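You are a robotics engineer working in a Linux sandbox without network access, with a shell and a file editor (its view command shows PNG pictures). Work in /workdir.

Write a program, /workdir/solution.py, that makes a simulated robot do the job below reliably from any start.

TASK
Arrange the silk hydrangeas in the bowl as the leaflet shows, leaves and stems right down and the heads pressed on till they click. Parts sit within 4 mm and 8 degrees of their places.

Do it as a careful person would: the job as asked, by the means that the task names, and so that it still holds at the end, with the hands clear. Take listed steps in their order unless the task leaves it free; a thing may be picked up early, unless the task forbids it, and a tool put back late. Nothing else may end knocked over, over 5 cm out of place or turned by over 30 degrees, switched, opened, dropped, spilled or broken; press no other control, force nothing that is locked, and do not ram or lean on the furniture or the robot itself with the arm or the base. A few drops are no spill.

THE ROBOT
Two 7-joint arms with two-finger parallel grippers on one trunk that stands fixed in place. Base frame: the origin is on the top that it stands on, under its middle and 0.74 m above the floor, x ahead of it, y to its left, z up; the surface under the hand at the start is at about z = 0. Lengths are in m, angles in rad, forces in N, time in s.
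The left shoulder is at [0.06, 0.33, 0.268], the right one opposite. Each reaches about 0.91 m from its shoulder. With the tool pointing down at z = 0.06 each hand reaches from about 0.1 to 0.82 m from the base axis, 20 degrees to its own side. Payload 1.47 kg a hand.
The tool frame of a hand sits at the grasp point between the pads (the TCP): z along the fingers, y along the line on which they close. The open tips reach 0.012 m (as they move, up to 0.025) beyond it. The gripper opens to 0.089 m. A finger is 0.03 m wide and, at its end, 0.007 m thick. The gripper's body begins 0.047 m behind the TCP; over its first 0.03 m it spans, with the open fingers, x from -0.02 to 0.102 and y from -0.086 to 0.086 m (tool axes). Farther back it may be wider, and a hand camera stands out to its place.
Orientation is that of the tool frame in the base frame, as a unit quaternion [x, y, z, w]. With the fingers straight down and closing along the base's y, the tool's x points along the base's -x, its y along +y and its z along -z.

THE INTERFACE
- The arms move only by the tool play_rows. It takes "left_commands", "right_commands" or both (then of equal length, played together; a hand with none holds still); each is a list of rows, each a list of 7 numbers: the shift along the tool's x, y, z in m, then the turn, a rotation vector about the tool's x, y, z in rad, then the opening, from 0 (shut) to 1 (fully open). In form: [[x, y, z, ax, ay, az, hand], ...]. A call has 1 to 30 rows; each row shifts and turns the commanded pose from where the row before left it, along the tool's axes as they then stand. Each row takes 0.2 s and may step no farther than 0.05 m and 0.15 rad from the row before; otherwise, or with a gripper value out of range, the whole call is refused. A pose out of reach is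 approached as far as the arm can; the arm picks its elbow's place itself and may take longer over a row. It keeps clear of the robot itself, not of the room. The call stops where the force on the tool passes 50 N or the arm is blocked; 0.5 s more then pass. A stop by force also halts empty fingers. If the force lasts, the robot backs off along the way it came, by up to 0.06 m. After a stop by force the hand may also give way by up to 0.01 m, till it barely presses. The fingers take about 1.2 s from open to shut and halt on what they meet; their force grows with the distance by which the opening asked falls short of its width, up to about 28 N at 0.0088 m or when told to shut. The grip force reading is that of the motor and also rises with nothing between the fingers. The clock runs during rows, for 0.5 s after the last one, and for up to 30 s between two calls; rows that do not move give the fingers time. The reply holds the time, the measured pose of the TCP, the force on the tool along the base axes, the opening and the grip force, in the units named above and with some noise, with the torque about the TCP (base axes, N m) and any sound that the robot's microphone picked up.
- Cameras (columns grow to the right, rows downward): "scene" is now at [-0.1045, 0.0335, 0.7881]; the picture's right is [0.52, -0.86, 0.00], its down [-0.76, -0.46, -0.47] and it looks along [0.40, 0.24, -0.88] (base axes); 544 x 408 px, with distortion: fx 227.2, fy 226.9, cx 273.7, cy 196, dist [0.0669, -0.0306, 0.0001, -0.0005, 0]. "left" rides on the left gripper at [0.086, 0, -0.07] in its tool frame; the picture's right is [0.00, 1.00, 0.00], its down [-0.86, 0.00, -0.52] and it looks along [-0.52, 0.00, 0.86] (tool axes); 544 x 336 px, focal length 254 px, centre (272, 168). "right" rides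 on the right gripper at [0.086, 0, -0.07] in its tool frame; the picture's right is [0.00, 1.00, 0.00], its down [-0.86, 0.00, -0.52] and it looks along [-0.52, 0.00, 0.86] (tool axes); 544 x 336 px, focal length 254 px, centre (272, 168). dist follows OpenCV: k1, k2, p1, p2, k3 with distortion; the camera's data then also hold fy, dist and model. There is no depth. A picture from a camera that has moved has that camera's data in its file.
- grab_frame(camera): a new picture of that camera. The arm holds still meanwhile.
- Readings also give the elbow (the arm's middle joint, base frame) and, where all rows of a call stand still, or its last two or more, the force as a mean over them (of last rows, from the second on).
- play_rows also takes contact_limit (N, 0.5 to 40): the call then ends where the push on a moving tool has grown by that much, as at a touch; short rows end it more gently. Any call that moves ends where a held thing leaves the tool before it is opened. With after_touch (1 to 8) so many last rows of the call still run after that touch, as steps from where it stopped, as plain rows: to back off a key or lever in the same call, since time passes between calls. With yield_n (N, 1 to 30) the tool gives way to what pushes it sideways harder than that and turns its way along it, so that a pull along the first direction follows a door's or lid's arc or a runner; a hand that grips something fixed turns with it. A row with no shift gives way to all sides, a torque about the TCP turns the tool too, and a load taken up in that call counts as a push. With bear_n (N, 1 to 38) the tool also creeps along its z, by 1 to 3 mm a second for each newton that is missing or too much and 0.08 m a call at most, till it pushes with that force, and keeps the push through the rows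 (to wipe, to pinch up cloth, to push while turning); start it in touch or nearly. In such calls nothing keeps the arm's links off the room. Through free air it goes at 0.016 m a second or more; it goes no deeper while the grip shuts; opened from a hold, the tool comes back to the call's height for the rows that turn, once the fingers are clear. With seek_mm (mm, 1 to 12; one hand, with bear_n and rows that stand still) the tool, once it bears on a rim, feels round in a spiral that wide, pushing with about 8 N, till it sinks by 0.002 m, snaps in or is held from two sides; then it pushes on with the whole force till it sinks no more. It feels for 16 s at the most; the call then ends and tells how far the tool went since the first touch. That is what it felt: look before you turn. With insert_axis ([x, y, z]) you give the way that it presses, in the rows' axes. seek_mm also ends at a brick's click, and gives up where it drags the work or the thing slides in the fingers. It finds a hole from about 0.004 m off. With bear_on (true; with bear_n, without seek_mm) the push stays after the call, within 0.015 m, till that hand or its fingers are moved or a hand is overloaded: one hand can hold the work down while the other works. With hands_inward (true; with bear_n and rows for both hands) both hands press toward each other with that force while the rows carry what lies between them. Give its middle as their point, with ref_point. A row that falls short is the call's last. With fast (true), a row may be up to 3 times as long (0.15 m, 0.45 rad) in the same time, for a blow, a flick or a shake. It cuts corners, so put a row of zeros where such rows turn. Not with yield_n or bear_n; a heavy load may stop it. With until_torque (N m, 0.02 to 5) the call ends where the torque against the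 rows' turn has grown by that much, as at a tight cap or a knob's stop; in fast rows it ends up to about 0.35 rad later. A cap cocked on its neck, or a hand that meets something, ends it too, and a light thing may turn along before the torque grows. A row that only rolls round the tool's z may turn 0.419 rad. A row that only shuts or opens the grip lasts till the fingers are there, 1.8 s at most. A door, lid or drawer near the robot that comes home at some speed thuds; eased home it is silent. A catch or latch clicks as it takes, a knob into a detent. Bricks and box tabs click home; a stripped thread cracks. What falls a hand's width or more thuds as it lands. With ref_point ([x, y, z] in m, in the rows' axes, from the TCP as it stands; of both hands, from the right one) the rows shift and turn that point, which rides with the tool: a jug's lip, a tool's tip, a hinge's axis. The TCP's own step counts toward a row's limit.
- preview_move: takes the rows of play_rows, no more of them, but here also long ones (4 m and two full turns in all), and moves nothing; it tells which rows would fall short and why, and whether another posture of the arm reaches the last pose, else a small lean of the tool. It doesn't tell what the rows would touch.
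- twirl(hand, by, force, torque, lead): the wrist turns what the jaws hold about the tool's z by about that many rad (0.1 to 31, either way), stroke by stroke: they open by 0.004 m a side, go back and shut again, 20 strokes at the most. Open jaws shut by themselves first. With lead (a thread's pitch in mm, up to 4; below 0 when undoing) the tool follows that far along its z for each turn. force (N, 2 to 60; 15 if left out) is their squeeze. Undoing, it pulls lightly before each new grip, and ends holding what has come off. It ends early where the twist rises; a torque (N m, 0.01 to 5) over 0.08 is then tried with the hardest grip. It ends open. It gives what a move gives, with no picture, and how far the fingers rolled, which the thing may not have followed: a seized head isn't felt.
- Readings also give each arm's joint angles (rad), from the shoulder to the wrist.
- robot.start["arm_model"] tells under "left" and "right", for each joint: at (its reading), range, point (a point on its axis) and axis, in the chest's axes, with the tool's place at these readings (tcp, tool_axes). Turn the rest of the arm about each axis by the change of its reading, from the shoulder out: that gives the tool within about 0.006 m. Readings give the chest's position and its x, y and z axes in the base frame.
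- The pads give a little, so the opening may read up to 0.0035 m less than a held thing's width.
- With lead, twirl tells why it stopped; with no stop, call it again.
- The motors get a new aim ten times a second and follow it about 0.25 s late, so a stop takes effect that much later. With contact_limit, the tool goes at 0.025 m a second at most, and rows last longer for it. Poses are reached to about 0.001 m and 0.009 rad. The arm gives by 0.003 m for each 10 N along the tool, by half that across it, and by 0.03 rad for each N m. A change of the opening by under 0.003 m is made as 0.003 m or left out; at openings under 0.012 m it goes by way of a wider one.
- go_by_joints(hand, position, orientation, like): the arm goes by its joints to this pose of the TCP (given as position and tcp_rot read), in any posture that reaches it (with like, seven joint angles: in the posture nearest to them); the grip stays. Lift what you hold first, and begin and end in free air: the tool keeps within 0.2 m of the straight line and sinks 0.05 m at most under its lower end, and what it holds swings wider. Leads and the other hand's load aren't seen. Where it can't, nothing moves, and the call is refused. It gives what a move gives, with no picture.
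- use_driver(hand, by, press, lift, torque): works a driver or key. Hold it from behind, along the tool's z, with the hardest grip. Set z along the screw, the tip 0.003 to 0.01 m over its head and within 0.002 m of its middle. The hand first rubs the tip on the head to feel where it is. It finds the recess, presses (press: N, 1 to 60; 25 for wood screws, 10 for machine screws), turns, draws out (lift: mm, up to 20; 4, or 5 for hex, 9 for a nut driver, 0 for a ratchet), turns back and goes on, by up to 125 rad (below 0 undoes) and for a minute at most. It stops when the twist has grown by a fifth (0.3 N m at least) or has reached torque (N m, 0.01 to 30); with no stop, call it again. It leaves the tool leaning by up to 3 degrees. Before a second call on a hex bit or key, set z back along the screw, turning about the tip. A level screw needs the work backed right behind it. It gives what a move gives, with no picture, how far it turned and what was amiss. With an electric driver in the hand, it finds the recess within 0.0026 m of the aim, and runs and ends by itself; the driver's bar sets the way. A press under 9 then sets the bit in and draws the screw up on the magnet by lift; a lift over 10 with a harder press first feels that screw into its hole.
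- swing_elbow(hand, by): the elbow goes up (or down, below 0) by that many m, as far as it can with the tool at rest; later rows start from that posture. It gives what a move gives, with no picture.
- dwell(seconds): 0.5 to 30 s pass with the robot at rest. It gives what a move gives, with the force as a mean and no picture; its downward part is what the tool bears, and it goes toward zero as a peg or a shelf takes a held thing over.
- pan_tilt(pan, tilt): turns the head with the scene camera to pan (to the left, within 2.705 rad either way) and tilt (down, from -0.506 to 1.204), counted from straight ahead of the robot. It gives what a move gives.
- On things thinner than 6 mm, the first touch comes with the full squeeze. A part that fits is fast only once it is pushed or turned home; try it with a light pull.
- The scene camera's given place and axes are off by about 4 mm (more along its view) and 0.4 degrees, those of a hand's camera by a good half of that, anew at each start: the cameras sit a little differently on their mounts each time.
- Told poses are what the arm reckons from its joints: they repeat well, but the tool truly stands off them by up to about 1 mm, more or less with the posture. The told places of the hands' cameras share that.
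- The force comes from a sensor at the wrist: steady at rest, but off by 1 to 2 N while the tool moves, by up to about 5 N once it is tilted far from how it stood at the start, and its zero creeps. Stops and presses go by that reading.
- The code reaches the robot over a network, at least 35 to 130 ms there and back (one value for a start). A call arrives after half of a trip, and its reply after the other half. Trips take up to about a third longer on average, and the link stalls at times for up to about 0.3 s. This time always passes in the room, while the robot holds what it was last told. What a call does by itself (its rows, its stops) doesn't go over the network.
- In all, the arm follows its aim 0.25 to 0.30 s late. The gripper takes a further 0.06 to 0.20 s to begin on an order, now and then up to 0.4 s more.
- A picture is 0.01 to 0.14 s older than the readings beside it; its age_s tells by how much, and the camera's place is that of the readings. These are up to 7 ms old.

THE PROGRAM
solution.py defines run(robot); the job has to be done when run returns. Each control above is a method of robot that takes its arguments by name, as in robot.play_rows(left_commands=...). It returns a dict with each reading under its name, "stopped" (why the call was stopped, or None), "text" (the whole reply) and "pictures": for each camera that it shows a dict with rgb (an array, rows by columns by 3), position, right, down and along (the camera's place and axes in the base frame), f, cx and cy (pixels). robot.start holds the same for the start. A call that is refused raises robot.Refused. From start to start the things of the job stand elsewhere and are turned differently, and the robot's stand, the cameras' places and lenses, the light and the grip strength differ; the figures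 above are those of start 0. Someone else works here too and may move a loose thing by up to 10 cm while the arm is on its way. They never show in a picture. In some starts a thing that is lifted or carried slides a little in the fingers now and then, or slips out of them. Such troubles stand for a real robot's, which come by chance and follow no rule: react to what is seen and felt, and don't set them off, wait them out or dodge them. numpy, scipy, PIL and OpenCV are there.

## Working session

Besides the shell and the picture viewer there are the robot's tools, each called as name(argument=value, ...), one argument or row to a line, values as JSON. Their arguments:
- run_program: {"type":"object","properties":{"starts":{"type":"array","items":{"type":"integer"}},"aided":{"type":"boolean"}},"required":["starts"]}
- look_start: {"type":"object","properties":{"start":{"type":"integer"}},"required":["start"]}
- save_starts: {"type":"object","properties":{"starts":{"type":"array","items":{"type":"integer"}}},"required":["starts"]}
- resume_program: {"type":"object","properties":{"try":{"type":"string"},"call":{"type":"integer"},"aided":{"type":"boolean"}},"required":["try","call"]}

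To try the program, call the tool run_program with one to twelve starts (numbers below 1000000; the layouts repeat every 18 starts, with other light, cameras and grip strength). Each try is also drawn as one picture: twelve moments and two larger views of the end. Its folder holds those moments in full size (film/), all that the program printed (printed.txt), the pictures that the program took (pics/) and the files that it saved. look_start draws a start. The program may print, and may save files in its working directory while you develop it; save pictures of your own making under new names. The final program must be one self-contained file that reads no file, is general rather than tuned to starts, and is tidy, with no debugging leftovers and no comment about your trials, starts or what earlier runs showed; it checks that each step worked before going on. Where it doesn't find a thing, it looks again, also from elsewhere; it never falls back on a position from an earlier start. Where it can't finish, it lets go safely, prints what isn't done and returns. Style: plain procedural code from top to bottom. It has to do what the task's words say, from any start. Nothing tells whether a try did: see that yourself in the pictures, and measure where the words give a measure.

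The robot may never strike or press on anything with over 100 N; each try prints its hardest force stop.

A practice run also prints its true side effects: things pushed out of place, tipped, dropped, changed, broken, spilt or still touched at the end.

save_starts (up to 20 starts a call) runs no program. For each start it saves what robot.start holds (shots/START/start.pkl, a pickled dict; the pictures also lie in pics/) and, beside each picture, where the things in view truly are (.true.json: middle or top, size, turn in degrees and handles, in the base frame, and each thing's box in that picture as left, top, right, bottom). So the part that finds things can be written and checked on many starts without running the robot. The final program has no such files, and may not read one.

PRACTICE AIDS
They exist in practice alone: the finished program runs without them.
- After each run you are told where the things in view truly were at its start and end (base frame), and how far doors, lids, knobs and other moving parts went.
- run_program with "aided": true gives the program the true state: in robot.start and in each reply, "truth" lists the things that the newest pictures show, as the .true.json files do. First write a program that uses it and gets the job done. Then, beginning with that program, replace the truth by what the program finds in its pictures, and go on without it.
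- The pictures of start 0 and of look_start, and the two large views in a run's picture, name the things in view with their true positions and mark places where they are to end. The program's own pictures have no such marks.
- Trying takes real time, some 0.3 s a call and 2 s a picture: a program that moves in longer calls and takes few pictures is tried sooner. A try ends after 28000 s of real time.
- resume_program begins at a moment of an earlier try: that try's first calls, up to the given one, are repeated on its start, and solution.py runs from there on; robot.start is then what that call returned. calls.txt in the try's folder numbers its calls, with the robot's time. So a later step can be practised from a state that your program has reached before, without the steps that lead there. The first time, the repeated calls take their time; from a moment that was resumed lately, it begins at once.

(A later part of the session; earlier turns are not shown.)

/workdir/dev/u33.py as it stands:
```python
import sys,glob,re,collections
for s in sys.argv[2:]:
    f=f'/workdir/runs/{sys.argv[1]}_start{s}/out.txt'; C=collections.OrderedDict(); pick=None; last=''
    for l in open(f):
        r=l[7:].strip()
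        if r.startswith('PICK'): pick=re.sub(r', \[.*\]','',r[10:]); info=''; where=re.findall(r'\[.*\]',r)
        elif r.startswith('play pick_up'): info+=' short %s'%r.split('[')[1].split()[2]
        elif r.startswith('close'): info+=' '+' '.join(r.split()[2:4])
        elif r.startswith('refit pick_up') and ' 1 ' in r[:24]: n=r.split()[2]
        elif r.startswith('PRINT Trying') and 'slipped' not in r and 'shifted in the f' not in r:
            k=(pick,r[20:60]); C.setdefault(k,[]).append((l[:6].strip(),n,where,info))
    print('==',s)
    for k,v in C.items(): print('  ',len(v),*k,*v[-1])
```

```bash
cd /workdir; python3 dev/u33.py 021 148 158 2>&1 | tail -80
```

```text
== 148
   1 ('right', 93, 0, 'tilt 1') the right hand cannot get there. 313.8 v54 ['[91.0, 242.0, 5.0]'] 
   1 ('right', 96, 0, 'tilt 1') the right hand cannot get there. 327.4 v54 ['[91.0, 242.0, 5.0]'] 
   1 ('right', 102, 0, 'tilt 1') the right hand cannot get there. 332.5 v54 ['[91.0, 242.0, 5.0]'] 
   1 ('right', 99, 0, 'tilt 1') the right hand cannot get there. 346.2 v54 ['[91.0, 242.0, 5.0]'] 
   1 ('right', 118, 0, 'tilt 39') the right hand cannot get there. 422.0 v60 ['[91.0, 242.0, 5.0]'] 
   1 ('right', 72, 0, 'tilt 40') the leaf was not gripped. 430.4 v73 ['[91.0, 242.0, 5.0]']  short -94.1
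   14 ('right', 126, 0, 'tilt 40') the left hand cannot get there. 1005.2 v76 ['[92.0, 241.0, 6.0]']  True 3.9 short 98.4
== 158
   2 ('right', 102, 0, 'tilt 0') the right hand cannot get there. 120.8 v10 ['[136.0, 285.0, 8.0]'] 
   2 ('right', 99, 0, 'tilt 0') the right hand cannot get there. 120.8 v10 ['[136.0, 285.0, 8.0]'] 
   2 ('right', 93, 0, 'tilt 0') the right hand cannot get there. 142.6 v10 ['[136.0, 285.0, 8.0]'] 
   2 ('right', 96, 0, 'tilt 0') the right hand cannot get there. 156.3 v10 ['[136.0, 285.0, 8.0]'] 
   1 ('right', 123, 0, 'tilt 40') the right hand cannot get there. 120.8 v10 ['[136.0, 285.0, 8.0]'] 
   1 ('right', 69, 0, 'tilt 40') the right hand cannot get there. 120.8 v10 ['[136.0, 285.0, 8.0]'] 
   1 ('right', 126, 20, 'tilt 44') the right hand cannot get there. 142.6 v10 ['[136.0, 285.0, 8.0]'] 
   1 ('right', 72, -20, 'tilt 44') the right hand cannot get there. 166.3 v10 ['[136.0, 285.0, 8.0]'] 
   1 ('left', 108, 10, 'tilt 22') the leaf was not gripped. 177.4 v24 ['[136.0, 285.0, 8.0]']  short -29.9
   1 ('right', 121, 0, 'tilt 41') the leaf was not gripped. 221.2 v30 ['[135.0, 285.0, 6.0]']  short -27.9
   1 ('left', 77, -10, 'tilt 40') the leaf was not gripped. 248.6 v33 ['[135.0, 285.0, 7.0]']  short -30.6
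```

```bash
cd /workdir; cat src/a_* src/b_* src/c_*
```

```text
from contextlib import suppress
from itertools import product
from types import SimpleNamespace as Record

import cv2
import numpy as np
from scipy.optimize import least_squares
from scipy.spatial import cKDTree
from scipy.spatial.transform import Rotation

MM = 0.001
cv2.setNumThreads(1)


# ---------------------------------------------------------------- poses (4 x 4 matrices)

def frame(position=(0, 0, 0), rotation=np.eye(3)):
    pose = np.eye(4)
    pose[:3, :3], pose[:3, 3] = rotation, position
    return pose


def shift(x=0.0, y=0.0, z=0.0):
    return frame((x, y, z))


def turn(axis, degrees):
    return frame(rotation=Rotation.from_euler(axis, degrees, degrees=True).as_matrix())


def twist(step):
    return frame(step[:3], cv2.Rodrigues(np.array(step[3:], float))[0])


def untwist(pose):
    return np.r_[pose[:3, 3], Rotation.from_matrix(pose[:3, :3]).as_rotvec()]


def inverse(pose):
    return frame(-pose[:3, :3].T @ pose[:3, 3], pose[:3, :3].T)


def apply(pose, points):
    return np.asarray(points) @ pose[:3, :3].T + pose[:3, 3]


def unit(vectors):
    return vectors / (np.linalg.norm(vectors, axis=-1, keepdims=True) + 1e-12)


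def angle_between(a, b):
    return np.degrees(np.arccos(np.clip(unit(np.asarray(a, float)) @ unit(np.asarray(b, float)), -1, 1)))


def gap(a, b):
    """Distance (m) and angle (degrees) between two poses."""
    step = untwist(inverse(a) @ b)
    return np.linalg.norm(step[:3]), np.degrees(np.linalg.norm(step[3:]))


def between(a, b, share):
    return a @ twist(share * untwist(inverse(a) @ b))


def lean(pose, way=(0, 0, 1)):
    """Degrees between the pose's z axis and that way."""
    return angle_between(pose[:3, 2], way)


def pointed(pose, way, point):
    """The pose, swung about that point by the shortest turn that takes its z axis that way."""
    swing = unit(np.cross(pose[:3, 2], way)) * np.radians(lean(pose, way))
    return twist(np.r_[point, swing]) @ frame(np.negative(point)) @ pose


def heading(vector):
    return np.degrees(np.arctan2(vector[1], vector[0]))


def circle(count, radius=1.0):
    angles = np.arange(count) * 2 * np.pi / count
    return radius * np.c_[np.cos(angles), np.sin(angles)]


DOWN = turn('y', 180)


# ---------------------------------------------------------------- shapes
# A part's frame has its origin at the end that goes in first and z up along its stalk; a leaf's blade points along x.
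# The bowl's origin is the middle of the foam's top. A shape's pieces are (colour, edge samples) pairs, its core is
# a set of points inside it and its halo one of points just outside it.

def skin(rings):
    """Edge samples of a surface lofted through rings of points: each a point and the normals either side."""
    ahead = np.roll(rings, -1, axis=1)
    normals = unit(np.cross(ahead[1:] - rings[:-1], rings[1:] - ahead[:-1]))
    lengthwise = np.stack([(rings[1:] + rings[:-1]) / 2, normals, np.roll(normals, 1, axis=1)], 2)
    crosswise = np.stack([(rings + ahead)[1:-1] / 2, normals[1:], normals[:-1]], 2)
    return np.concatenate([lengthwise.reshape(-1, 3, 3), crosswise.reshape(-1, 3, 3)])


def lathe(profile, section):
    """Skin of a solid whose section is scaled along a profile of (scale, height in mm) pairs."""
    profile = np.array(profile, float)
    steps = [np.linspace(a, b, int(abs(b[1] - a[1]) / 3) + 1, endpoint=False) for a, b in zip(profile, profile[1:])]
    return skin(np.array([np.c_[scale * section, np.full(len(section), z)]
                          for scale, z in np.vstack(steps + [profile[-1]])]) * MM)


def rectangle(half_x, half_y):
    side = np.array([(1, -1), (1, -0.5), (1, 0), (1, 0.5), (1, 1), (0, 1)])
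    return np.vstack([side, -side]) * (half_x, half_y)


def moved(pose, edges):
    return np.concatenate([apply(pose, edges[:, :1]), edges[:, 1:] @ pose[:3, :3].T], 1)


def ring(count, radius, z):
    return np.c_[circle(count, radius), np.full(count, z)] * MM


def blade_points(along, across):
    """Points of the blade; along runs 0..1 from base to tip, across -1..1 from edge to edge."""
    half_width = 27.3 * np.sin(np.pi * along ** 0.78) ** 0.93
    height = 40.5 + 8 * along - 22.4 * along ** 2 + 0.12 * abs(across) * half_width
    return np.stack(np.broadcast_arrays(13.6 + 77.7 * along, across * half_width, height), -1) * MM


def leaf_shape():
    rings = blade_points(np.linspace(0, 0.999, 27)[:, None], np.array([-1.0, 0, 1, 0]))
    rings[:, :, 2] += np.array([0, -0.2, 0, 0.2]) * MM
    peg = lathe([(0, 0), (1, 0), (1, 41.5), (0, 41.5)], rectangle(1.6, 5.15))
    stalk = moved(shift(z=40.3 * MM) @ turn('y', 90), lathe([(1, 3), (1, 14)], rectangle(1.15, 1.8)))
    blade = blade_points(np.linspace(0.1, 0.9, 7)[:, None], np.array([-0.8, 0, 0.8])).reshape(-1, 3)
    core = np.array([(0, 0, z) for z in range(4, 44, 4)] + [(6, 0, 40), (12, 0, 40)]) * MM
    halo = np.array([(-8, 0, 36), (0, 0, 50), (6, 11, 41), (6, -11, 41), (46, 35, 43), (46, -35, 43), (100, 0, 22)]) * MM
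    return Record(name='leaf', kind='leaf', pieces=[('green', np.vstack([skin(rings), peg, stalk]))],
                  core=np.vstack([blade, core]), halo=halo, middle=np.array([40, 0, 36]) * MM)


def stem_shape(name, length):
    profile = [(0, 0), (2.5, 0), (3.4, 2), (3.4, length - 15), (6, length - 15), (6, length - 12),
               (2.6, length - 12), (2.6, length - 1), (0, length)]
    core = np.vstack([ring(1, 0, z) for z in range(length - 3, 2, -4)] + [ring(4, 4.5, length - 13.5)])
    halo = np.vstack([ring(1, 0, length + 6), ring(1, 0, length + 12), ring(1, 0, -8), ring(4, 10, length - 30)])
    return Record(name=name, kind='stem', pieces=[('green', lathe(profile, circle(10)))],
                  core=core, halo=halo, middle=np.array([0, 0, length - 25]) * MM, length=length * MM)


def head_shape(colour):
    latitudes = np.radians(np.arange(-60, 91, 10))
    ball = lathe([(0, 5.5)] + list(zip(27.8 * np.cos(latitudes), 26.7 + 24.5 * np.sin(latitudes))), circle(24))
    socket = lathe([(0, 0)] + [(5.3, z) for z in range(5)], circle(20))
    core = np.vstack([ring(8, 22, 25), ring(6, 14, 41), ring(6, 14, 11), ring(1, 0, 25)])
    halo = np.vstack([ring(8, 33, 25), ring(6, 27, 46), ring(1, 0, 65)])
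    return Record(name=colour + ' head', kind='head', pieces=[(colour, ball), ('green', socket)],
                  core=core, halo=halo, middle=np.array([0, 0, 25]) * MM)


def hole_edges(place, section):
    return moved(place, lathe([(0, -0.05), (1, 0), (0, 0.05)], section)) * np.array([1, -1, -1])[:, None]


def finger_edges(opening):
    """The straight edges of both pads, in the tool's axes."""
    tip = tip_reach(opening) / MM
    pad = lathe([(0, tip - 26), (1, tip - 26), (1, tip), (0, tip)], rectangle(15, 3.5))
    x, z = pad[:, 0, 0] / MM, pad[:, 0, 2] / MM - tip
    pad = pad[(z > np.where(x < 14, -22, -12)) & (np.hypot(abs(x) - 15, z) > 3)]
    return np.vstack([moved(shift(y=side * (opening / 2 + 3.5 * MM)), pad) for side in (-1, 1)])


def tip_reach(opening):
    """How far the fingertips reach beyond the TCP."""
    return np.interp(opening / MM, (0, 11, 27, 53, 89), (24, 24.8, 24.9, 22, 12)) * MM


def hand_boxes(opening):
    """Boxes (low and high corner, tool axes) that cover a hand; the first eight are its fingers."""
    inner, tip = opening / 2 / MM, tip_reach(opening) / MM
    finger = np.array([[(-15, inner, tip - 37), (15, inner + 7, tip)],
                       [(-13, inner, tip - 42), (13, inner + 13, tip - 9)],
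                       [(-14, inner + 4, -47), (14, inner + 26, tip - 40)],
                       [(-8, inner + 13, -85), (8, min(inner + 51, 86), tip - 53)]])
    rest = [[(-28, -52, -150), (32, 52, -47)], [(-56, -17, -120), (40, 17, -80)], [(72, -15, -97), (110, 15, -63)],
            [(35, -6, -125), (80, 6, -85)], [(-45, -45, -270), (45, 45, -120)]]
    return np.concatenate([finger, np.sort(finger * (1, -1, 1), 1), rest]) * MM


def corners(box):
    return np.array(np.meshgrid(*box.T)).reshape(3, -1).T


LEAF = leaf_shape()
LONG_STEM, SHORT_STEM = stem_shape('long stem', 105), stem_shape('short stem', 69)
WHITE_HEAD, BLUE_HEAD, PINK_HEAD = head_shape('white'), head_shape('blue'), head_shape('pink')

FULL_OPENING = 88.8 * MM
FOAM_RADIUS = 82 * MM
SLOTS = [turn('z', angle) @ shift(x=71.7 * MM) for angle in range(30, 360, 60)]
HOLES = [np.eye(4)] + [turn('z', angle) @ shift(x=60 * MM) for angle in range(0, 360, 60)]
BOWL_POINTS = np.vstack([ring(60, radius, 0) for radius in (20, 40, 55, 70)] + [ring(100, 86, 3)] + [
    ring(100, np.interp(z, (-55, -45, -35, -25, -15), (62, 76, 84, 89, 91)), z) for z in range(1, -55, -6)])
FOAM_EDGES = lathe([(0, -0.05), (1, 0), (0, 0.05)], circle(72, FOAM_RADIUS / MM))
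HOLE_EDGES = np.vstack([hole_edges(place, rectangle(3.8, 7.3)) for place in SLOTS]
                       + [hole_edges(place, circle(10, 5)) for place in HOLES])


# ---------------------------------------------------------------- vision
# A view is a hand camera's picture with the pose of its tool, the hands that may hide things in it, and its lens:
# what has been learnt of that camera (its mount, its arm's offset and its colour cast).

RAGGEDNESS = 1.6 * MM  # of a head's petals; its outline is matched in steps of this size instead of pixels
FOAM_CHROMA = np.array([-0.11, -0.52])
MOUNT = frame((0.0858, 0, -0.07)) @ turn('y', -31.12) @ turn('z', 90)


def camera(view):
    return view.lens.offset @ view.tool @ view.lens.mount


def project(view, points):
    local = apply(inverse(camera(view)), points)
    return view.f * local[..., :2] / np.maximum(local[..., 2:], 0.005) + view.centre


def colours_at(view, pixels):
    """The picture's colours at these pixel positions; nan outside it."""
    grid = pixels.astype(np.float32).reshape(-1, pixels.shape[-2], 2)
    colours = cv2.remap(view.rgb, grid, None, cv2.INTER_LINEAR).astype(np.float32)
    colours[(abs(grid - view.centre) > view.centre - 1.5).any(-1)] = np.nan
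    return colours.reshape(pixels.shape[:-1] + (3,))


def chroma(view, colours):
    """Log ratios red/green and blue/green."""
    return np.log((colours[..., ::2] + 4) / (colours[..., 1:2] + 4)) - view.lens.cast.astype(np.float32)


def likeness(view, colour, colours):
    """How much these colours are the named one: about 1 on the part and 0 beside it."""
    red, blue = np.moveaxis(chroma(view, colours), -1, 0)
    if colour == 'green':
        return np.interp(-1.5 * red - 0.85 * blue, (-0.1, 0.63, 0.85, 1.3), (-0.1, 0.63, 1.1, 1.45)).astype(np.float32)
    if colour == 'dark':
        return np.clip(1.5 - colours[..., 1] / 70, 0, 1)
    if colour == 'blue':
        return np.clip((blue - red) / 0.55, 0, 1)
    if colour == 'pink':
        return np.clip((red + 0.7 * blue) / 0.65, 0, 1)
    if colour == 'grey':
        return np.clip(1.5 - np.hypot(red, blue) / 0.16, 0, 1) * (colours[..., 1] < np.nanmedian(colours[..., 1]))
    return np.clip(1.5 - np.hypot(red - 0.02, 0.6 * (blue + 0.1)) / 0.1, 0, 1) * np.clip(colours[..., 1] / 50 - 1, 0, 1)


def colour_map(view, colour):
    return likeness(view, colour, cv2.GaussianBlur(view.rgb.astype(np.float32), (0, 0), 0.6))


def hidden(view, points):
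    """Which of these points lie behind a hand."""
    behind = np.zeros(len(points), bool)
    for pose, boxes in view.hands:
        eye, ends = apply(inverse(pose), camera(view)[:3, 3]), apply(inverse(pose), points)
        crossings = (boxes - eye) / (ends - eye + 1e-9)[:, None, None]
        enter, leave = crossings.min(2).max(-1), crossings.max(2).min(-1)
        behind |= ((enter < leave) & (enter > 0) & (enter < 1)).any(1)
    return behind


def find_edges(view, colour, edges, pose, reach):
    """Match an outline to steps of that colour up to reach pixels away.

    Returns the outline's points in view, their outward directions and places in the picture, and which had a match."""
    eye = apply(inverse(pose), camera(view)[:3, 3])
    facing = np.einsum('nkj,nj->nk', edges[:, 1:], edges[:, 0] - eye)
    outline = np.flatnonzero(facing[:, 0] * facing[:, 1] < 0)
    if colour != 'dark':
        outline = outline[~hidden(view, apply(pose, edges[outline, 0]))]
    points, normals = edges[outline, 0], np.einsum('nk,nkj->nj', abs(facing[outline, ::-1]), edges[outline, 1:])
    outward = unit((normals @ pose[:3, :3].T @ camera(view)[:3, :3])[:, :2])
    pixels = project(view, apply(pose, points))
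    if not len(points):
        return points, outward, pixels, np.zeros(0, bool)
    grain = 1 if colour in ('green', 'dark') else max(1, RAGGEDNESS * view.f / np.linalg.norm(eye))
    offsets = np.arange(-2 * reach - 6, 2 * reach + 7) / 2
    lines = pixels[:, None] + grain * offsets[:, None] * outward[:, None]
    along = grain * outward[:, None, ::-1] * (0.7, -0.7)
    colours = (colours_at(view, lines + along) + colours_at(view, lines - along)) / 2
    windows = np.lib.stride_tricks.sliding_window_view(likeness(view, colour, colours), 13, axis=1)
    inside, outside = windows[..., 2:5].mean(-1), windows[..., 8:11].mean(-1)
    strength = np.nan_to_num((inside - outside) * (inside > 0.35))
    rows, best = np.arange(len(points)), np.argmax(strength * (1 - 0.4 * abs(offsets[6:-6]) / reach), 1)
    colours = np.nan_to_num(colours[rows[:, None], best[:, None] + np.arange(1, 12)])
    inner, outer = colours[:, :2].mean(1), colours[:, -2:].mean(1)
    contrast = inner - outer
    share = np.einsum('nkc,nc->nk', colours[:, 2:-2] - outer[:, None], contrast) / ((contrast ** 2).sum(1)[:, None] + 1)
    offset = offsets[best + 6] + (np.clip(share, 0, 1).sum(1) - 3.5) / 2
    found = (strength[rows, best] > 0.18) & (np.linalg.norm(contrast, axis=1) > 10)
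    seen = np.isfinite(windows[:, 2 * reach, 6])
    return points[seen], outward[seen] / grain, (pixels + grain * offset[:, None] * outward)[seen], found[seen]


def misses(view, pose, points, outward, pixels):
    return ((project(view, apply(pose, points)) - pixels) * outward).sum(1)


def fit(pieces, pose, views, slack, about=None, reaches=(6, 4, 2, 2)):
    """Refine a pose until the pieces' outline lies on the edges in the views.

    slack is how far the pose may plausibly be off (mm, degrees), in its own axes or in those of the frame about.
    Returns the pose and its support: the share of the outline that has an edge under it."""
    prior = pose if about is None else about
    inside, pose, support = inverse(prior) @ pose, prior, 0.0
    pieces = [(colour, moved(inside, edges)) for colour, edges in pieces]
    firmness = np.diag(1 / np.r_[np.multiply(slack[:3], MM), np.radians(slack[3:])] ** 2)
    for reach in reaches:
        slopes, errors, outline = [], [], 0
        for view, (colour, edges) in product(views, pieces):
            points, outward, pixels, found = find_edges(view, colour, edges, pose, reach)
            outline += len(points)
            points, outward, pixels = points[found], outward[found], pixels[found]
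            to_camera = inverse(camera(view)) @ pose
            local = apply(to_camera, points)
            pull = np.c_[outward, -(outward * local[:, :2]).sum(1) / local[:, 2]] * view.f / local[:, 2:]
            pull = pull @ to_camera[:3, :3]
            slopes.append(np.c_[pull, np.cross(points, pull)])
            errors.append(misses(view, pose, points, outward, pixels))
        slopes, errors, step = np.vstack(slopes), np.concatenate(errors), np.zeros(6)
        for _ in range(5):
            weights = 0.5 / (1 + ((errors + slopes @ step) / (0.35 * reach)) ** 2) ** 2
            step = -np.linalg.solve(slopes.T * weights @ slopes + firmness,
                                    slopes.T @ (weights * errors) + firmness @ untwist(inverse(prior) @ pose))
        pose = pose @ twist(step)
        support = np.sum(abs(errors + slopes @ step) < 1.2) / (outline + 8)
    return pose @ inside, support


def level_slice(view, image, corner, step, size):
    """The image laid on a level plane, as a grid indexed [x, y] that starts at corner."""
    local = inverse(camera(view))
    lens = np.array([[view.f, 0, view.centre[0]], [0, view.f, view.centre[1]], [0, 0, 1]])
    warp = lens @ np.c_[local[:3, 1] * step, local[:3, 0] * step, apply(local, corner)]
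    return cv2.warpPerspective(image, warp, size[::-1], flags=cv2.INTER_LINEAR | cv2.WARP_INVERSE_MAP, borderValue=np.nan)


def find_foam(views):
    """The most foam-like green disc on the table, and how well it matches."""
    step, corner = 4 * MM, np.array([0.0, -0.6, 0.0])
    disc = (np.hypot(*np.mgrid[-26:27, -26:27]) * step < FOAM_RADIUS).astype(np.float32)
    maps = [colour_map(view, 'green') for view in views]
    grain = (np.indices((200, 360)).sum(0) % 2 * 0.1).astype(np.float32)  # keeps blank areas from matching
    best = (0.0, None)
    for corner[2] in np.arange(0.04, 0.13, 0.004):
        slices = np.array([level_slice(view, image, corner, step, (200, 360)) for view, image in zip(views, maps)])
        mean = np.nansum(slices, 0) / np.maximum(np.isfinite(slices).sum(0), 1).astype(np.float32)
        _, match, _, (column, row) = cv2.minMaxLoc(cv2.matchTemplate(mean + grain, disc, cv2.TM_CCOEFF_NORMED))
        if match > best[0]:
            best = (match, frame(corner + np.array([row + 26, column + 26, 0]) * step))
    return best[1], best[0]


def balance_colours(view, bowl):
    """Take the camera's colour cast from the foam."""
    pixels = project(view, apply(bowl, np.vstack([ring(60, radius, 0) for radius in (20, 30, 40)])))
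    view.lens.cast = view.lens.cast + np.nanmedian(chroma(view, colours_at(view, pixels)), 0) - FOAM_CHROMA


def turn_to_holes(views, bowl):
    """Turn the bowl's pose, by 30 degrees at most, until its holes lie on the dark spots."""
    holes = np.vstack([apply(place, ring(4, 1.5, 0)) for place in SLOTS + HOLES[1:]])
    poses = [bowl @ turn('z', angle) for angle in range(-30, 30)]
    points = np.array([apply(pose, holes) for pose in poses])
    return poses[np.argmin(np.nansum([colours_at(view, project(view, points))[..., 1] for view in views], (0, 2)))]


def calibrate(views, bowl):
    """Fit the bowl's pose and the cameras' mounts together, to the holes and to each hand's own open fingers.

    The arm of the last view is taken as true. Returns the bowl's pose and the support of the fit."""
    lenses = list({id(view.lens): view.lens for view in views}.values())
    usual = np.tile([2 * MM] * 3 + [0.004] * 3 + [0.6 * MM] * 3, len(lenses))
    usual[-3:] /= 100
    sightings = list(product(views, [('green', HOLE_EDGES), ('dark', finger_edges(FULL_OPENING))]))

    def unpack(x):
        for lens, error in zip(lenses, x[4:].reshape(-1, 9)):
            lens.mount, lens.offset = MOUNT @ twist(error[:6]), frame(error[6:])
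        bowl = frame(x[:3]) @ turn('z', np.degrees(x[3]))
        return [bowl if colour == 'green' else view.lens.offset @ view.tool for view, (colour, _) in sightings]

    def residuals(x):
        errors = np.concatenate([misses(view, pose, *match) for (view, _), pose, match in zip(sightings, unpack(x), matches)])
        return np.r_[errors / (1 + (3 * errors / reach) ** 2) ** 0.35 * 0.5, x[4:] / usual]

    x = np.r_[bowl[:3, 3], np.radians(heading(bowl[:3, 0])), np.zeros(len(usual))]
    for reach in (10, 6, 3, 2):
        found = [find_edges(view, *piece, pose, reach) for (view, piece), pose in zip(sightings, unpack(x))]
        matches = [[column[match[3]] for column in match[:3]] for match in found]
        x = least_squares(residuals, x, x_scale=MM, max_nfev=12).x
    return unpack(x)[0], np.sum(abs(residuals(x)) < 0.4) / (1 + sum(len(match[0]) for match in found))
```

```bash
cd /workdir; cat src/d_* src/e_*
```

```text
SURVEY_RADIUS = 0.22
RACK_HEIGHT = 0.036
SAFE_HEIGHT = 0.2  # nothing within reach of the work stands higher


def surface(part):
    return apply(part.pose, np.vstack([part.shape.core] + [edges[::2, 0] for _, edges in part.shape.pieces]))


def silhouette(view, points):
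    """A mask of the picture that covers these points."""
    mask = np.zeros(view.rgb.shape[:2], np.uint8)
    if apply(inverse(camera(view)), points)[:, 2].min() > 0.005:
        hull = cv2.convexHull(project(view, points).round().astype(np.int32))
        cv2.polylines(cv2.fillConvexPoly(mask, hull, 1), [hull], True, 1, 4)
    return mask > 0


def masked_map(view, colour, bowl):
    """Where the picture has that colour, leaving out the paler foam; nan where a hand is in the way."""
    shares = colour_map(view, colour)
    if colour == 'green':
        foam = silhouette(view, apply(bowl, ring(24, FOAM_RADIUS / MM, 0)))
        shares[foam] = 2 * (shares[foam] - 0.55)
    shares = np.clip((shares - 0.3) / 0.3, 0, 1)
    for pose, boxes in view.hands:
        for box in boxes:
            shares[silhouette(view, apply(pose, corners(box)))] = np.nan
    return shares


def explain(views, maps, part):
    """Take the pixels of a known part out of the maps; anything may lie behind it."""
    for view, shares in zip(views, maps):
        shares[silhouette(view, surface(part)) & (shares > 0.2)] = np.nan


def at_leaflet(bowl, points):
    """Which of these points lie in the space left to the leaflet, which leans on the wall behind the bowl."""
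    x, y, z = np.transpose(points - bowl[:3, 3])
    return (x > 0.26 + 0.7 * z) & (abs(y - 0.06) < 0.24)


def carve(views, maps, bowl, centre):
    """A grid of voxels round centre, each with the share of the views whose maps are set there, if a part can be there."""
    corner, step, size = np.r_[np.subtract(centre[:2], SURVEY_RADIUS), 0.0], 2.5 * MM, (176, 176)
    layers = []
    for z in np.arange(0, SAFE_HEIGHT, step):
        slices = np.array([level_slice(view, shares, corner + (0, 0, z), step, size) for view, shares in zip(views, maps)])
        layers.append((np.nansum(slices, 0) / np.maximum(np.isfinite(slices).sum(0), 2.5)).astype(np.float32))
    share = np.stack(layers, -1)
    cells = np.argwhere(share > 0.3)
    points = corner + cells * step
    in_foam = (np.linalg.norm(points - bowl[:3, 3], axis=1) < 0.9 * FOAM_RADIUS) & (points[:, 2] < bowl[2, 3] - 2 * MM)
    share[tuple(cells[in_foam | at_leaflet(bowl, points)].T)] = 0
    return Record(share=share, corner=corner, step=step)


def find_racks(views, bowl, centre):
    """Points in the grey racks round centre: under where the views agree on grey at the height of their tops."""
    corner, step = np.r_[np.subtract(centre[:2], SURVEY_RADIUS), RACK_HEIGHT], 4 * MM
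    maps = [np.where(colour_map(view, 'green') > 0.6, np.nan, masked_map(view, 'grey', bowl)) for view in views]
    slices = np.array([level_slice(view, shares, corner, step, (110, 110)) for view, shares in zip(views, maps)])
    cells = np.argwhere(np.nansum(slices, 0) > 0.72 * np.maximum(np.isfinite(slices).sum(0), 2.5))
    return np.vstack([corner + np.c_[cells, np.full(len(cells), -depth)] * step for depth in (0, 2, 4)])


def filled(volume, points):
    cells = np.rint((points - volume.corner) / volume.step).astype(np.int32)
    inside = np.clip(cells, 0, np.array(volume.share.shape) - 1)
    return volume.share[inside[..., 0], inside[..., 1], inside[..., 2]] * (cells == inside).all(-1)


def empty_round(volume, part):
    cells = np.argwhere(volume.share > 0.3)
    taken = cKDTree(surface(part)).query(volume.corner + cells * volume.step, distance_upper_bound=7 * MM)[0] < 1
    volume.share[tuple(cells[taken].T)] = 0


def best_poses(volume, shape, random):
    """Poses that put the shape's core in filled voxels and its halo in empty ones: many guesses, the best polished."""
    seeds = volume.corner + np.argwhere(volume.share > 0.6) * volume.step
    if not len(seeds):
        return []
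    points = np.vstack([shape.core, shape.halo]) - shape.middle
    weights = np.r_[np.full(len(shape.core), 1 / len(shape.core)), np.full(len(shape.halo), -0.5 / len(shape.halo))]
    freedom = 0 if shape.kind == 'head' else 1

    def score(rotations, places):
        on_its_pin = (rotations[..., 2, 2] < -0.7) & (shape.kind == 'stem')
        return filled(volume, points @ rotations.swapaxes(-1, -2) + places[..., None, :]) @ weights - on_its_pin

    upright = Rotation.from_rotvec(random.normal(0, 0.1, (4000, 3))) * Rotation.from_euler('z', random.uniform(0, 7, (4000, 1)))
    turns = np.vstack([upright.as_rotvec(), Rotation.from_quat(random.normal(size=(6000, 4))).as_rotvec()])
    rotations, places = Rotation.from_rotvec(freedom * turns).as_matrix(), random.choice(seeds, len(turns))
    scores = score(rotations, places)
    for count, spread in zip((250, 200, 150, 100, 80, 60, 50, 40), np.geomspace(1, 0.15, 8)):
        keep = np.argsort(-scores)[:count]
        nudges = random.normal(0, spread, (count, 24, 6)) * (np.arange(24) > 0)[:, None]
        turns = Rotation.from_rotvec(0.2 * freedom * nudges[..., 3:].reshape(-1, 3)).as_matrix()
        rotations, places = turns.reshape(count, 24, 3, 3) @ rotations[keep, None], places[keep, None] + 5 * MM * nudges[..., :3]
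        scores = score(rotations, places)
        best = (np.arange(count), np.argmax(scores, 1))
        rotations, places, scores = rotations[best], places[best], scores[best]
    poses, ends = [], np.array([(0, 0, 0), shape.middle])
    for index in np.argsort(-scores):
        pose = frame(places[index], rotations[index]) @ frame(-shape.middle)
        if scores[index] > 0.4 and all(abs(apply(pose, ends) - apply(other, ends)).max() > 8 * MM for other in poses):
            poses.append(pose)
    return poses[:4]


def turn_to_socket(pose, views):
    """A head's pose, turned about its middle if the views show its green socket well away from where it should be."""
    middle, ways = apply(pose, WHITE_HEAD.middle), unit(np.random.default_rng(0).normal(size=(1200, 3)))
    points, votes = middle - 23 * MM * ways, np.zeros(len(ways))
    for view in views:
        in_sight = (ways @ unit(camera(view)[:3, 3] - middle) < 0.15) & ~hidden(view, points)
        votes += in_sight * np.nan_to_num(likeness(view, 'green', colours_at(view, project(view, points))) - 0.55)
    scores = np.array([votes[close].mean() for close in cKDTree(ways).query_ball_point(ways, 0.2)])
    way = ways[np.argmax(scores)]
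    if scores.max() < 0.2 or scores[ways @ pose[:3, 2] > 0.97].max() > 0.6 * scores.max():
        return pose
    return pointed(pose, way, middle)


def refit(shape, pose, views, distance, angle):
    """Fit a part that lies free; a head goes by its ball, which has no turn to show."""
    angle = 0.1 if shape.kind == 'head' else angle
    return fit(shape.pieces[:1], pose, views, [distance] * 3 + [angle] * 3, pose @ frame(shape.middle))


def find_parts(views, shape, count, known, bowl, centre):
    """Up to count parts of this shape that the views agree on, besides the known ones."""
    if count < 1:
        return []
    colour = shape.pieces[0][0]
    maps = [masked_map(view, colour, bowl) for view in views]
    for part in known:
        if colour in dict(part.shape.pieces):
            explain(views, maps, part)
    random, found, rejected, volume = np.random.default_rng(0), [], [], carve(views, maps, bowl, centre)
    while len(found) < count and len(rejected) < 8:
        poses = best_poses(volume, shape, random)
        if not poses:
            break
        pose, support = max((refit(shape, pose, views, 10, 15) for pose in poses), key=lambda result: result[1])
        part = Record(shape=shape, pose=pose, views=views, support=support)
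        on_foam = np.linalg.norm(apply(pose, shape.middle) - bowl[:3, 3]) < FOAM_RADIUS
        if support > (0.38 if on_foam else 0.45) and filled(volume, apply(pose, shape.core)).mean() > 0.4:
            turned = turn_to_socket(pose, views) if shape.kind == 'head' else pose
            if lean(turned, pose[:3, 2]) > 60:  # a socket that is lower down does not show from above
                part.pose = refit(shape, turned, views, 3, 0)[0]
            found.append(part)
            explain(views, maps, part)
            volume = carve(views, maps, bowl, centre)
            for ghost in rejected:
                empty_round(volume, ghost)
        else:
            rejected.append(Record(shape=shape, pose=poses[0]))
            empty_round(volume, rejected[-1])
    return found


# ---------------------------------------------------------------- arms

OTHER = {'left': 'right', 'right': 'left'}
SIDE = {'left': 1, 'right': -1}
WRIST, WRIST_LIMIT = (0, 0, -0.26), 0.665  # the wrist in the tool's axes, and how far toward the wall it may go

rig = Record()  # the robot, its last reply, and for each hand its commanded pose, opening, lens and load


class Trouble(Exception):
    """A step did not work out, and may be tried again."""


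class Blocked(Trouble):
    """A hand could not get to where it was sent."""


class GiveUp(Exception):
    """The job cannot be finished."""


def connect(robot):
    rig.robot, rig.reply, rig.model = robot, robot.start, robot.start['arm_model']
    rig.aim = {hand: tool(hand) for hand in OTHER}
    rig.opening = {hand: FULL_OPENING for hand in OTHER}
    rig.lens = {hand: Record(mount=MOUNT, offset=np.eye(4), cast=np.zeros(2)) for hand in OTHER}
    rig.load = {hand: None for hand in OTHER}


def tool(hand):
    return frame(rig.reply[hand + '_position'], Rotation.from_quat(rig.reply[hand + '_tcp_rot']).as_matrix())


def width(hand):
    return rig.reply[hand + '_opening']


def arm_pose(hand, angles):
    """The tool's pose at these joint angles, and its Jacobian."""
    model, pose, axes, points = rig.model[hand], frame(rig.reply['chest position']), [], []
    for axis, point, angle in zip(np.array(model['axis']), np.array(model['point']), angles - model['at']):
        axes.append(pose[:3, :3] @ axis)
        points.append(apply(pose, point))
        rotation = cv2.Rodrigues(axis * angle)[0]
        pose = pose @ frame(point - rotation @ point, rotation)
    pose = pose @ frame(model['tcp'], np.transpose(model['tool_axes']))
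    return pose, np.c_[np.cross(axes, pose[:3, 3] - points), axes].T


def solve_arm(hand, target):
    """Easy joint angles that put the tool at target, or None. The wrist rolls freely at first, then keeps to its range."""
    if apply(target, WRIST)[0] > WRIST_LIMIT:
        return None
    model = rig.model[hand]
    low, high = np.transpose(model['range']) + np.outer((1, -1), [0.02] * 6 + [0.12])
    angles = np.array([model['axis'][0][2] * np.radians(heading(target[:3, 3] - model['point'][0])), -0.4, 0, 2.4, 0, 1.1, 0])
    pose, jacobian = arm_pose(hand, angles)
    angles[6] = jacobian[3:, 6] @ pose[:3, 2] * np.radians(heading(pose[:3, :3].T @ target[:3, 0]))
    for count in range(24):
        pose, jacobian = arm_pose(hand, angles)
        error = np.r_[target[:3, 3] - pose[:3, 3], untwist(target @ inverse(pose))[3:]]
        limited = (np.arange(7) < 6) | (count > 13)
        for _ in range(2):
            step = -angles * (0, 0, 0.3, 0, 0.1, 0, 0)
            step += jacobian.T @ np.linalg.solve(jacobian @ jacobian.T + 1e-4 * np.eye(6), error - jacobian @ step)
            jacobian = jacobian * ~(limited & ((angles >= high) & (step > 0) | (angles <= low) & (step < 0)))
        angles = angles + step / max(1, 2 * abs(step).max())
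        angles = np.where(limited, np.clip(angles, low, high), (angles + np.pi) % (2 * np.pi) - np.pi)
    fits = np.linalg.norm(error[:3]) < 3 * MM and np.linalg.norm(error[3:]) < 0.02
    return angles if fits and angles[3] > 0.5 and abs(angles[1] * angles[2]) < 0.7 else None


def near(a, b, distance, angle):
    return all(np.less(gap(a, b), (distance, angle)))


def take_reply(reply):
    """Keep a move's reply, and notice if a part has slipped out of the fingers."""
    rig.reply = reply
    for hand, part in rig.load.items():
        told = f'({hand} hand): the held thing left' in reply['text']
        if part and (told or width(hand) < part.grasp.width - 5 * MM):
            rig.aim = {each: tool(each) for each in OTHER}
            lose(hand)


def lose(hand):
    part, rig.load[hand] = rig.load[hand], None
    table.lost_at.append(tool(hand)[:3, 3])
    raise Trouble(f'the {part.shape.name} slipped out of the {hand} hand')


def play(hand, poses, step=0.048, **limits):
    """Move the tool through these poses along straight lines. Returns whether it got to the last one."""
    path = [rig.aim[hand]]
    for pose in poses:
        start, count = path[-1], int(np.ceil(max(np.divide(gap(path[-1], pose), (step, 8.3))) - 0.02))
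        path += [between(start, pose, (index + 1) / count) for index in range(count)]
    rows = [untwist(inverse(a) @ b).tolist() + [rig.opening[hand] / FULL_OPENING] for a, b in zip(path, path[1:])]
    for first in range(0, len(rows), 30):
        take_reply(rig.robot.play_rows(**{hand + '_commands': rows[first:first + 30]}, **limits))
        aim = path[min(first + 30, len(rows))]
        if rig.reply['stopped'] or not near(aim, tool(hand), 3 * MM, 2):
            rig.aim[hand] = tool(hand)
            return False
        rig.aim[hand] = between(aim, tool(hand), 0.4)
    return True


def set_opening(hand, opening):
    """Open or shut the fingers where the hand is, and wait for them."""
    rig.opening[hand] = opening
    rig.reply = rig.robot.play_rows(**{hand + '_commands': [[0, 0, 0, 0, 0, 0, opening / FULL_OPENING]]})


def open_wide(hand):
    if width(hand) < FULL_OPENING - 3 * MM:
        set_opening(hand, FULL_OPENING)


def headroom(hand, pose):
    """How far the hand and its load are, at this pose, above everything on the table."""
    points = np.vstack([corners(box) for box in hand_boxes(rig.opening[hand])])
    if rig.load[hand]:
        points = np.vstack([points, apply(inverse(rig.load[hand].hold), rig.load[hand].shape.core)])
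    return apply(pose, points)[:, 2].min() - SAFE_HEIGHT


def raised(hand, pose):
    return shift(z=max(0, -headroom(hand, pose))) @ pose


def make_way(hand, target, room):
    """Move this hand out sideways if the other one needs the room to work at target."""
    lack = room - SIDE[hand] * (tool(hand)[1, 3] - target[1, 3])
    if lack > 0.02:
        above = raised(hand, rig.aim[hand])
        aside = shift(y=SIDE[hand] * lack) @ above
        if solve_arm(hand, aside) is None or not play(hand, [above, aside]):
            travel(hand, shift(0.35, aside[1, 3], 0.3) @ turn('z', 180) @ DOWN, room=0)


def swing(hand, target, goal):
    """Go by the joints to target, where they stand at goal, high enough to clear everything on the way."""
    angles = np.array(rig.reply[hand + '_joint angles'])
    start = raised(hand, rig.aim[hand])
    if start[2, 3] - rig.aim[hand][2, 3] > 5 * MM:
        play(hand, [start])
        angles = np.array(rig.reply[hand + '_joint angles'])
    dip = -min(headroom(hand, arm_pose(hand, way)[0]) for way in np.linspace(angles, goal, 9))
    if dip > 0.012:
        play(hand, [shift(z=dip) @ start])
        target = shift(z=dip) @ target
    try:
        take_reply(rig.robot.go_by_joints(hand=hand, position=target[:3, 3].tolist(), like=goal.tolist(),
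                                          orientation=Rotation.from_matrix(target[:3, :3]).as_quat().tolist()))
    except rig.robot.Refused:
        return False
    arrived = not rig.reply['stopped'] and near(target, tool(hand), 3 * MM, 2)
    rig.aim[hand] = between(target, tool(hand), 0.4 if arrived else 1)
    return arrived


def travel(hand, target, room=0.22):
    """Go to target over the top of everything, after the other hand has made so much room, or more if need be."""
    above = raised(hand, target)
    goal = solve_arm(hand, above)
    if goal is None:
        raise Blocked(f'the {hand} hand cannot reach that far')
    for attempt in range(4):
        if room:
            make_way(OTHER[hand], target, room + 0.06 * attempt)
        if attempt == 2:
            home = frame((0.38, SIDE[hand] * 0.33, 0.35), rig.aim[hand][:3, :3])
            play(hand, [raised(hand, rig.aim[hand]), home, pointed(home, (0, 0, -1), home[:3, 3])])
        start = raised(hand, rig.aim[hand])
        roll = abs(goal[6] - rig.reply[hand + '_joint angles'][6])
        if near(tool(hand), target, 3 * MM, 2):
            return
        if attempt % 2 == 0 and roll < 2 and near(start, above, 1, 45):
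            play(hand, [start, above, target])
        elif swing(hand, above, goal):
            play(hand, [target])
        if rig.reply['stopped'] or np.linalg.norm(rig.reply[hand + '_force']) > 12:
            play(hand, [between(tool(hand), start, min(1, 0.03 / (gap(tool(hand), start)[0] + MM)))])
            raise Trouble(f'the {hand} hand met something on its way')
        if near(tool(hand), target, 4 * MM, 2):
            return
    raise Blocked(f'the {hand} hand cannot get there')


def viewpoint(point, distance, bearing, pitch):
    """The tool's pose from which its camera looks at point along that bearing, pitched down by so many degrees."""
    return frame(point) @ turn('z', bearing) @ turn('y', pitch + 90) @ turn('z', 90) @ shift(z=-distance) @ inverse(MOUNT)


def view_of(picture, hand):
    axes = np.array([picture['right'], picture['down'], picture['along']]).T
    hands = [(rig.lens[each].offset @ tool(each), hand_boxes(width(each))[:8 if each == hand else None]) for each in OTHER]
    return Record(rgb=picture['rgb'], f=picture['f'], centre=np.array([picture['cx'], picture['cy']]), hands=hands,
                  lens=rig.lens[hand], tool=frame(tool(hand)[:3, 3], axes @ MOUNT[:3, :3].T))


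def look(hand):
    return view_of(rig.robot.grab_frame(camera=hand)['pictures'][hand], hand)
```

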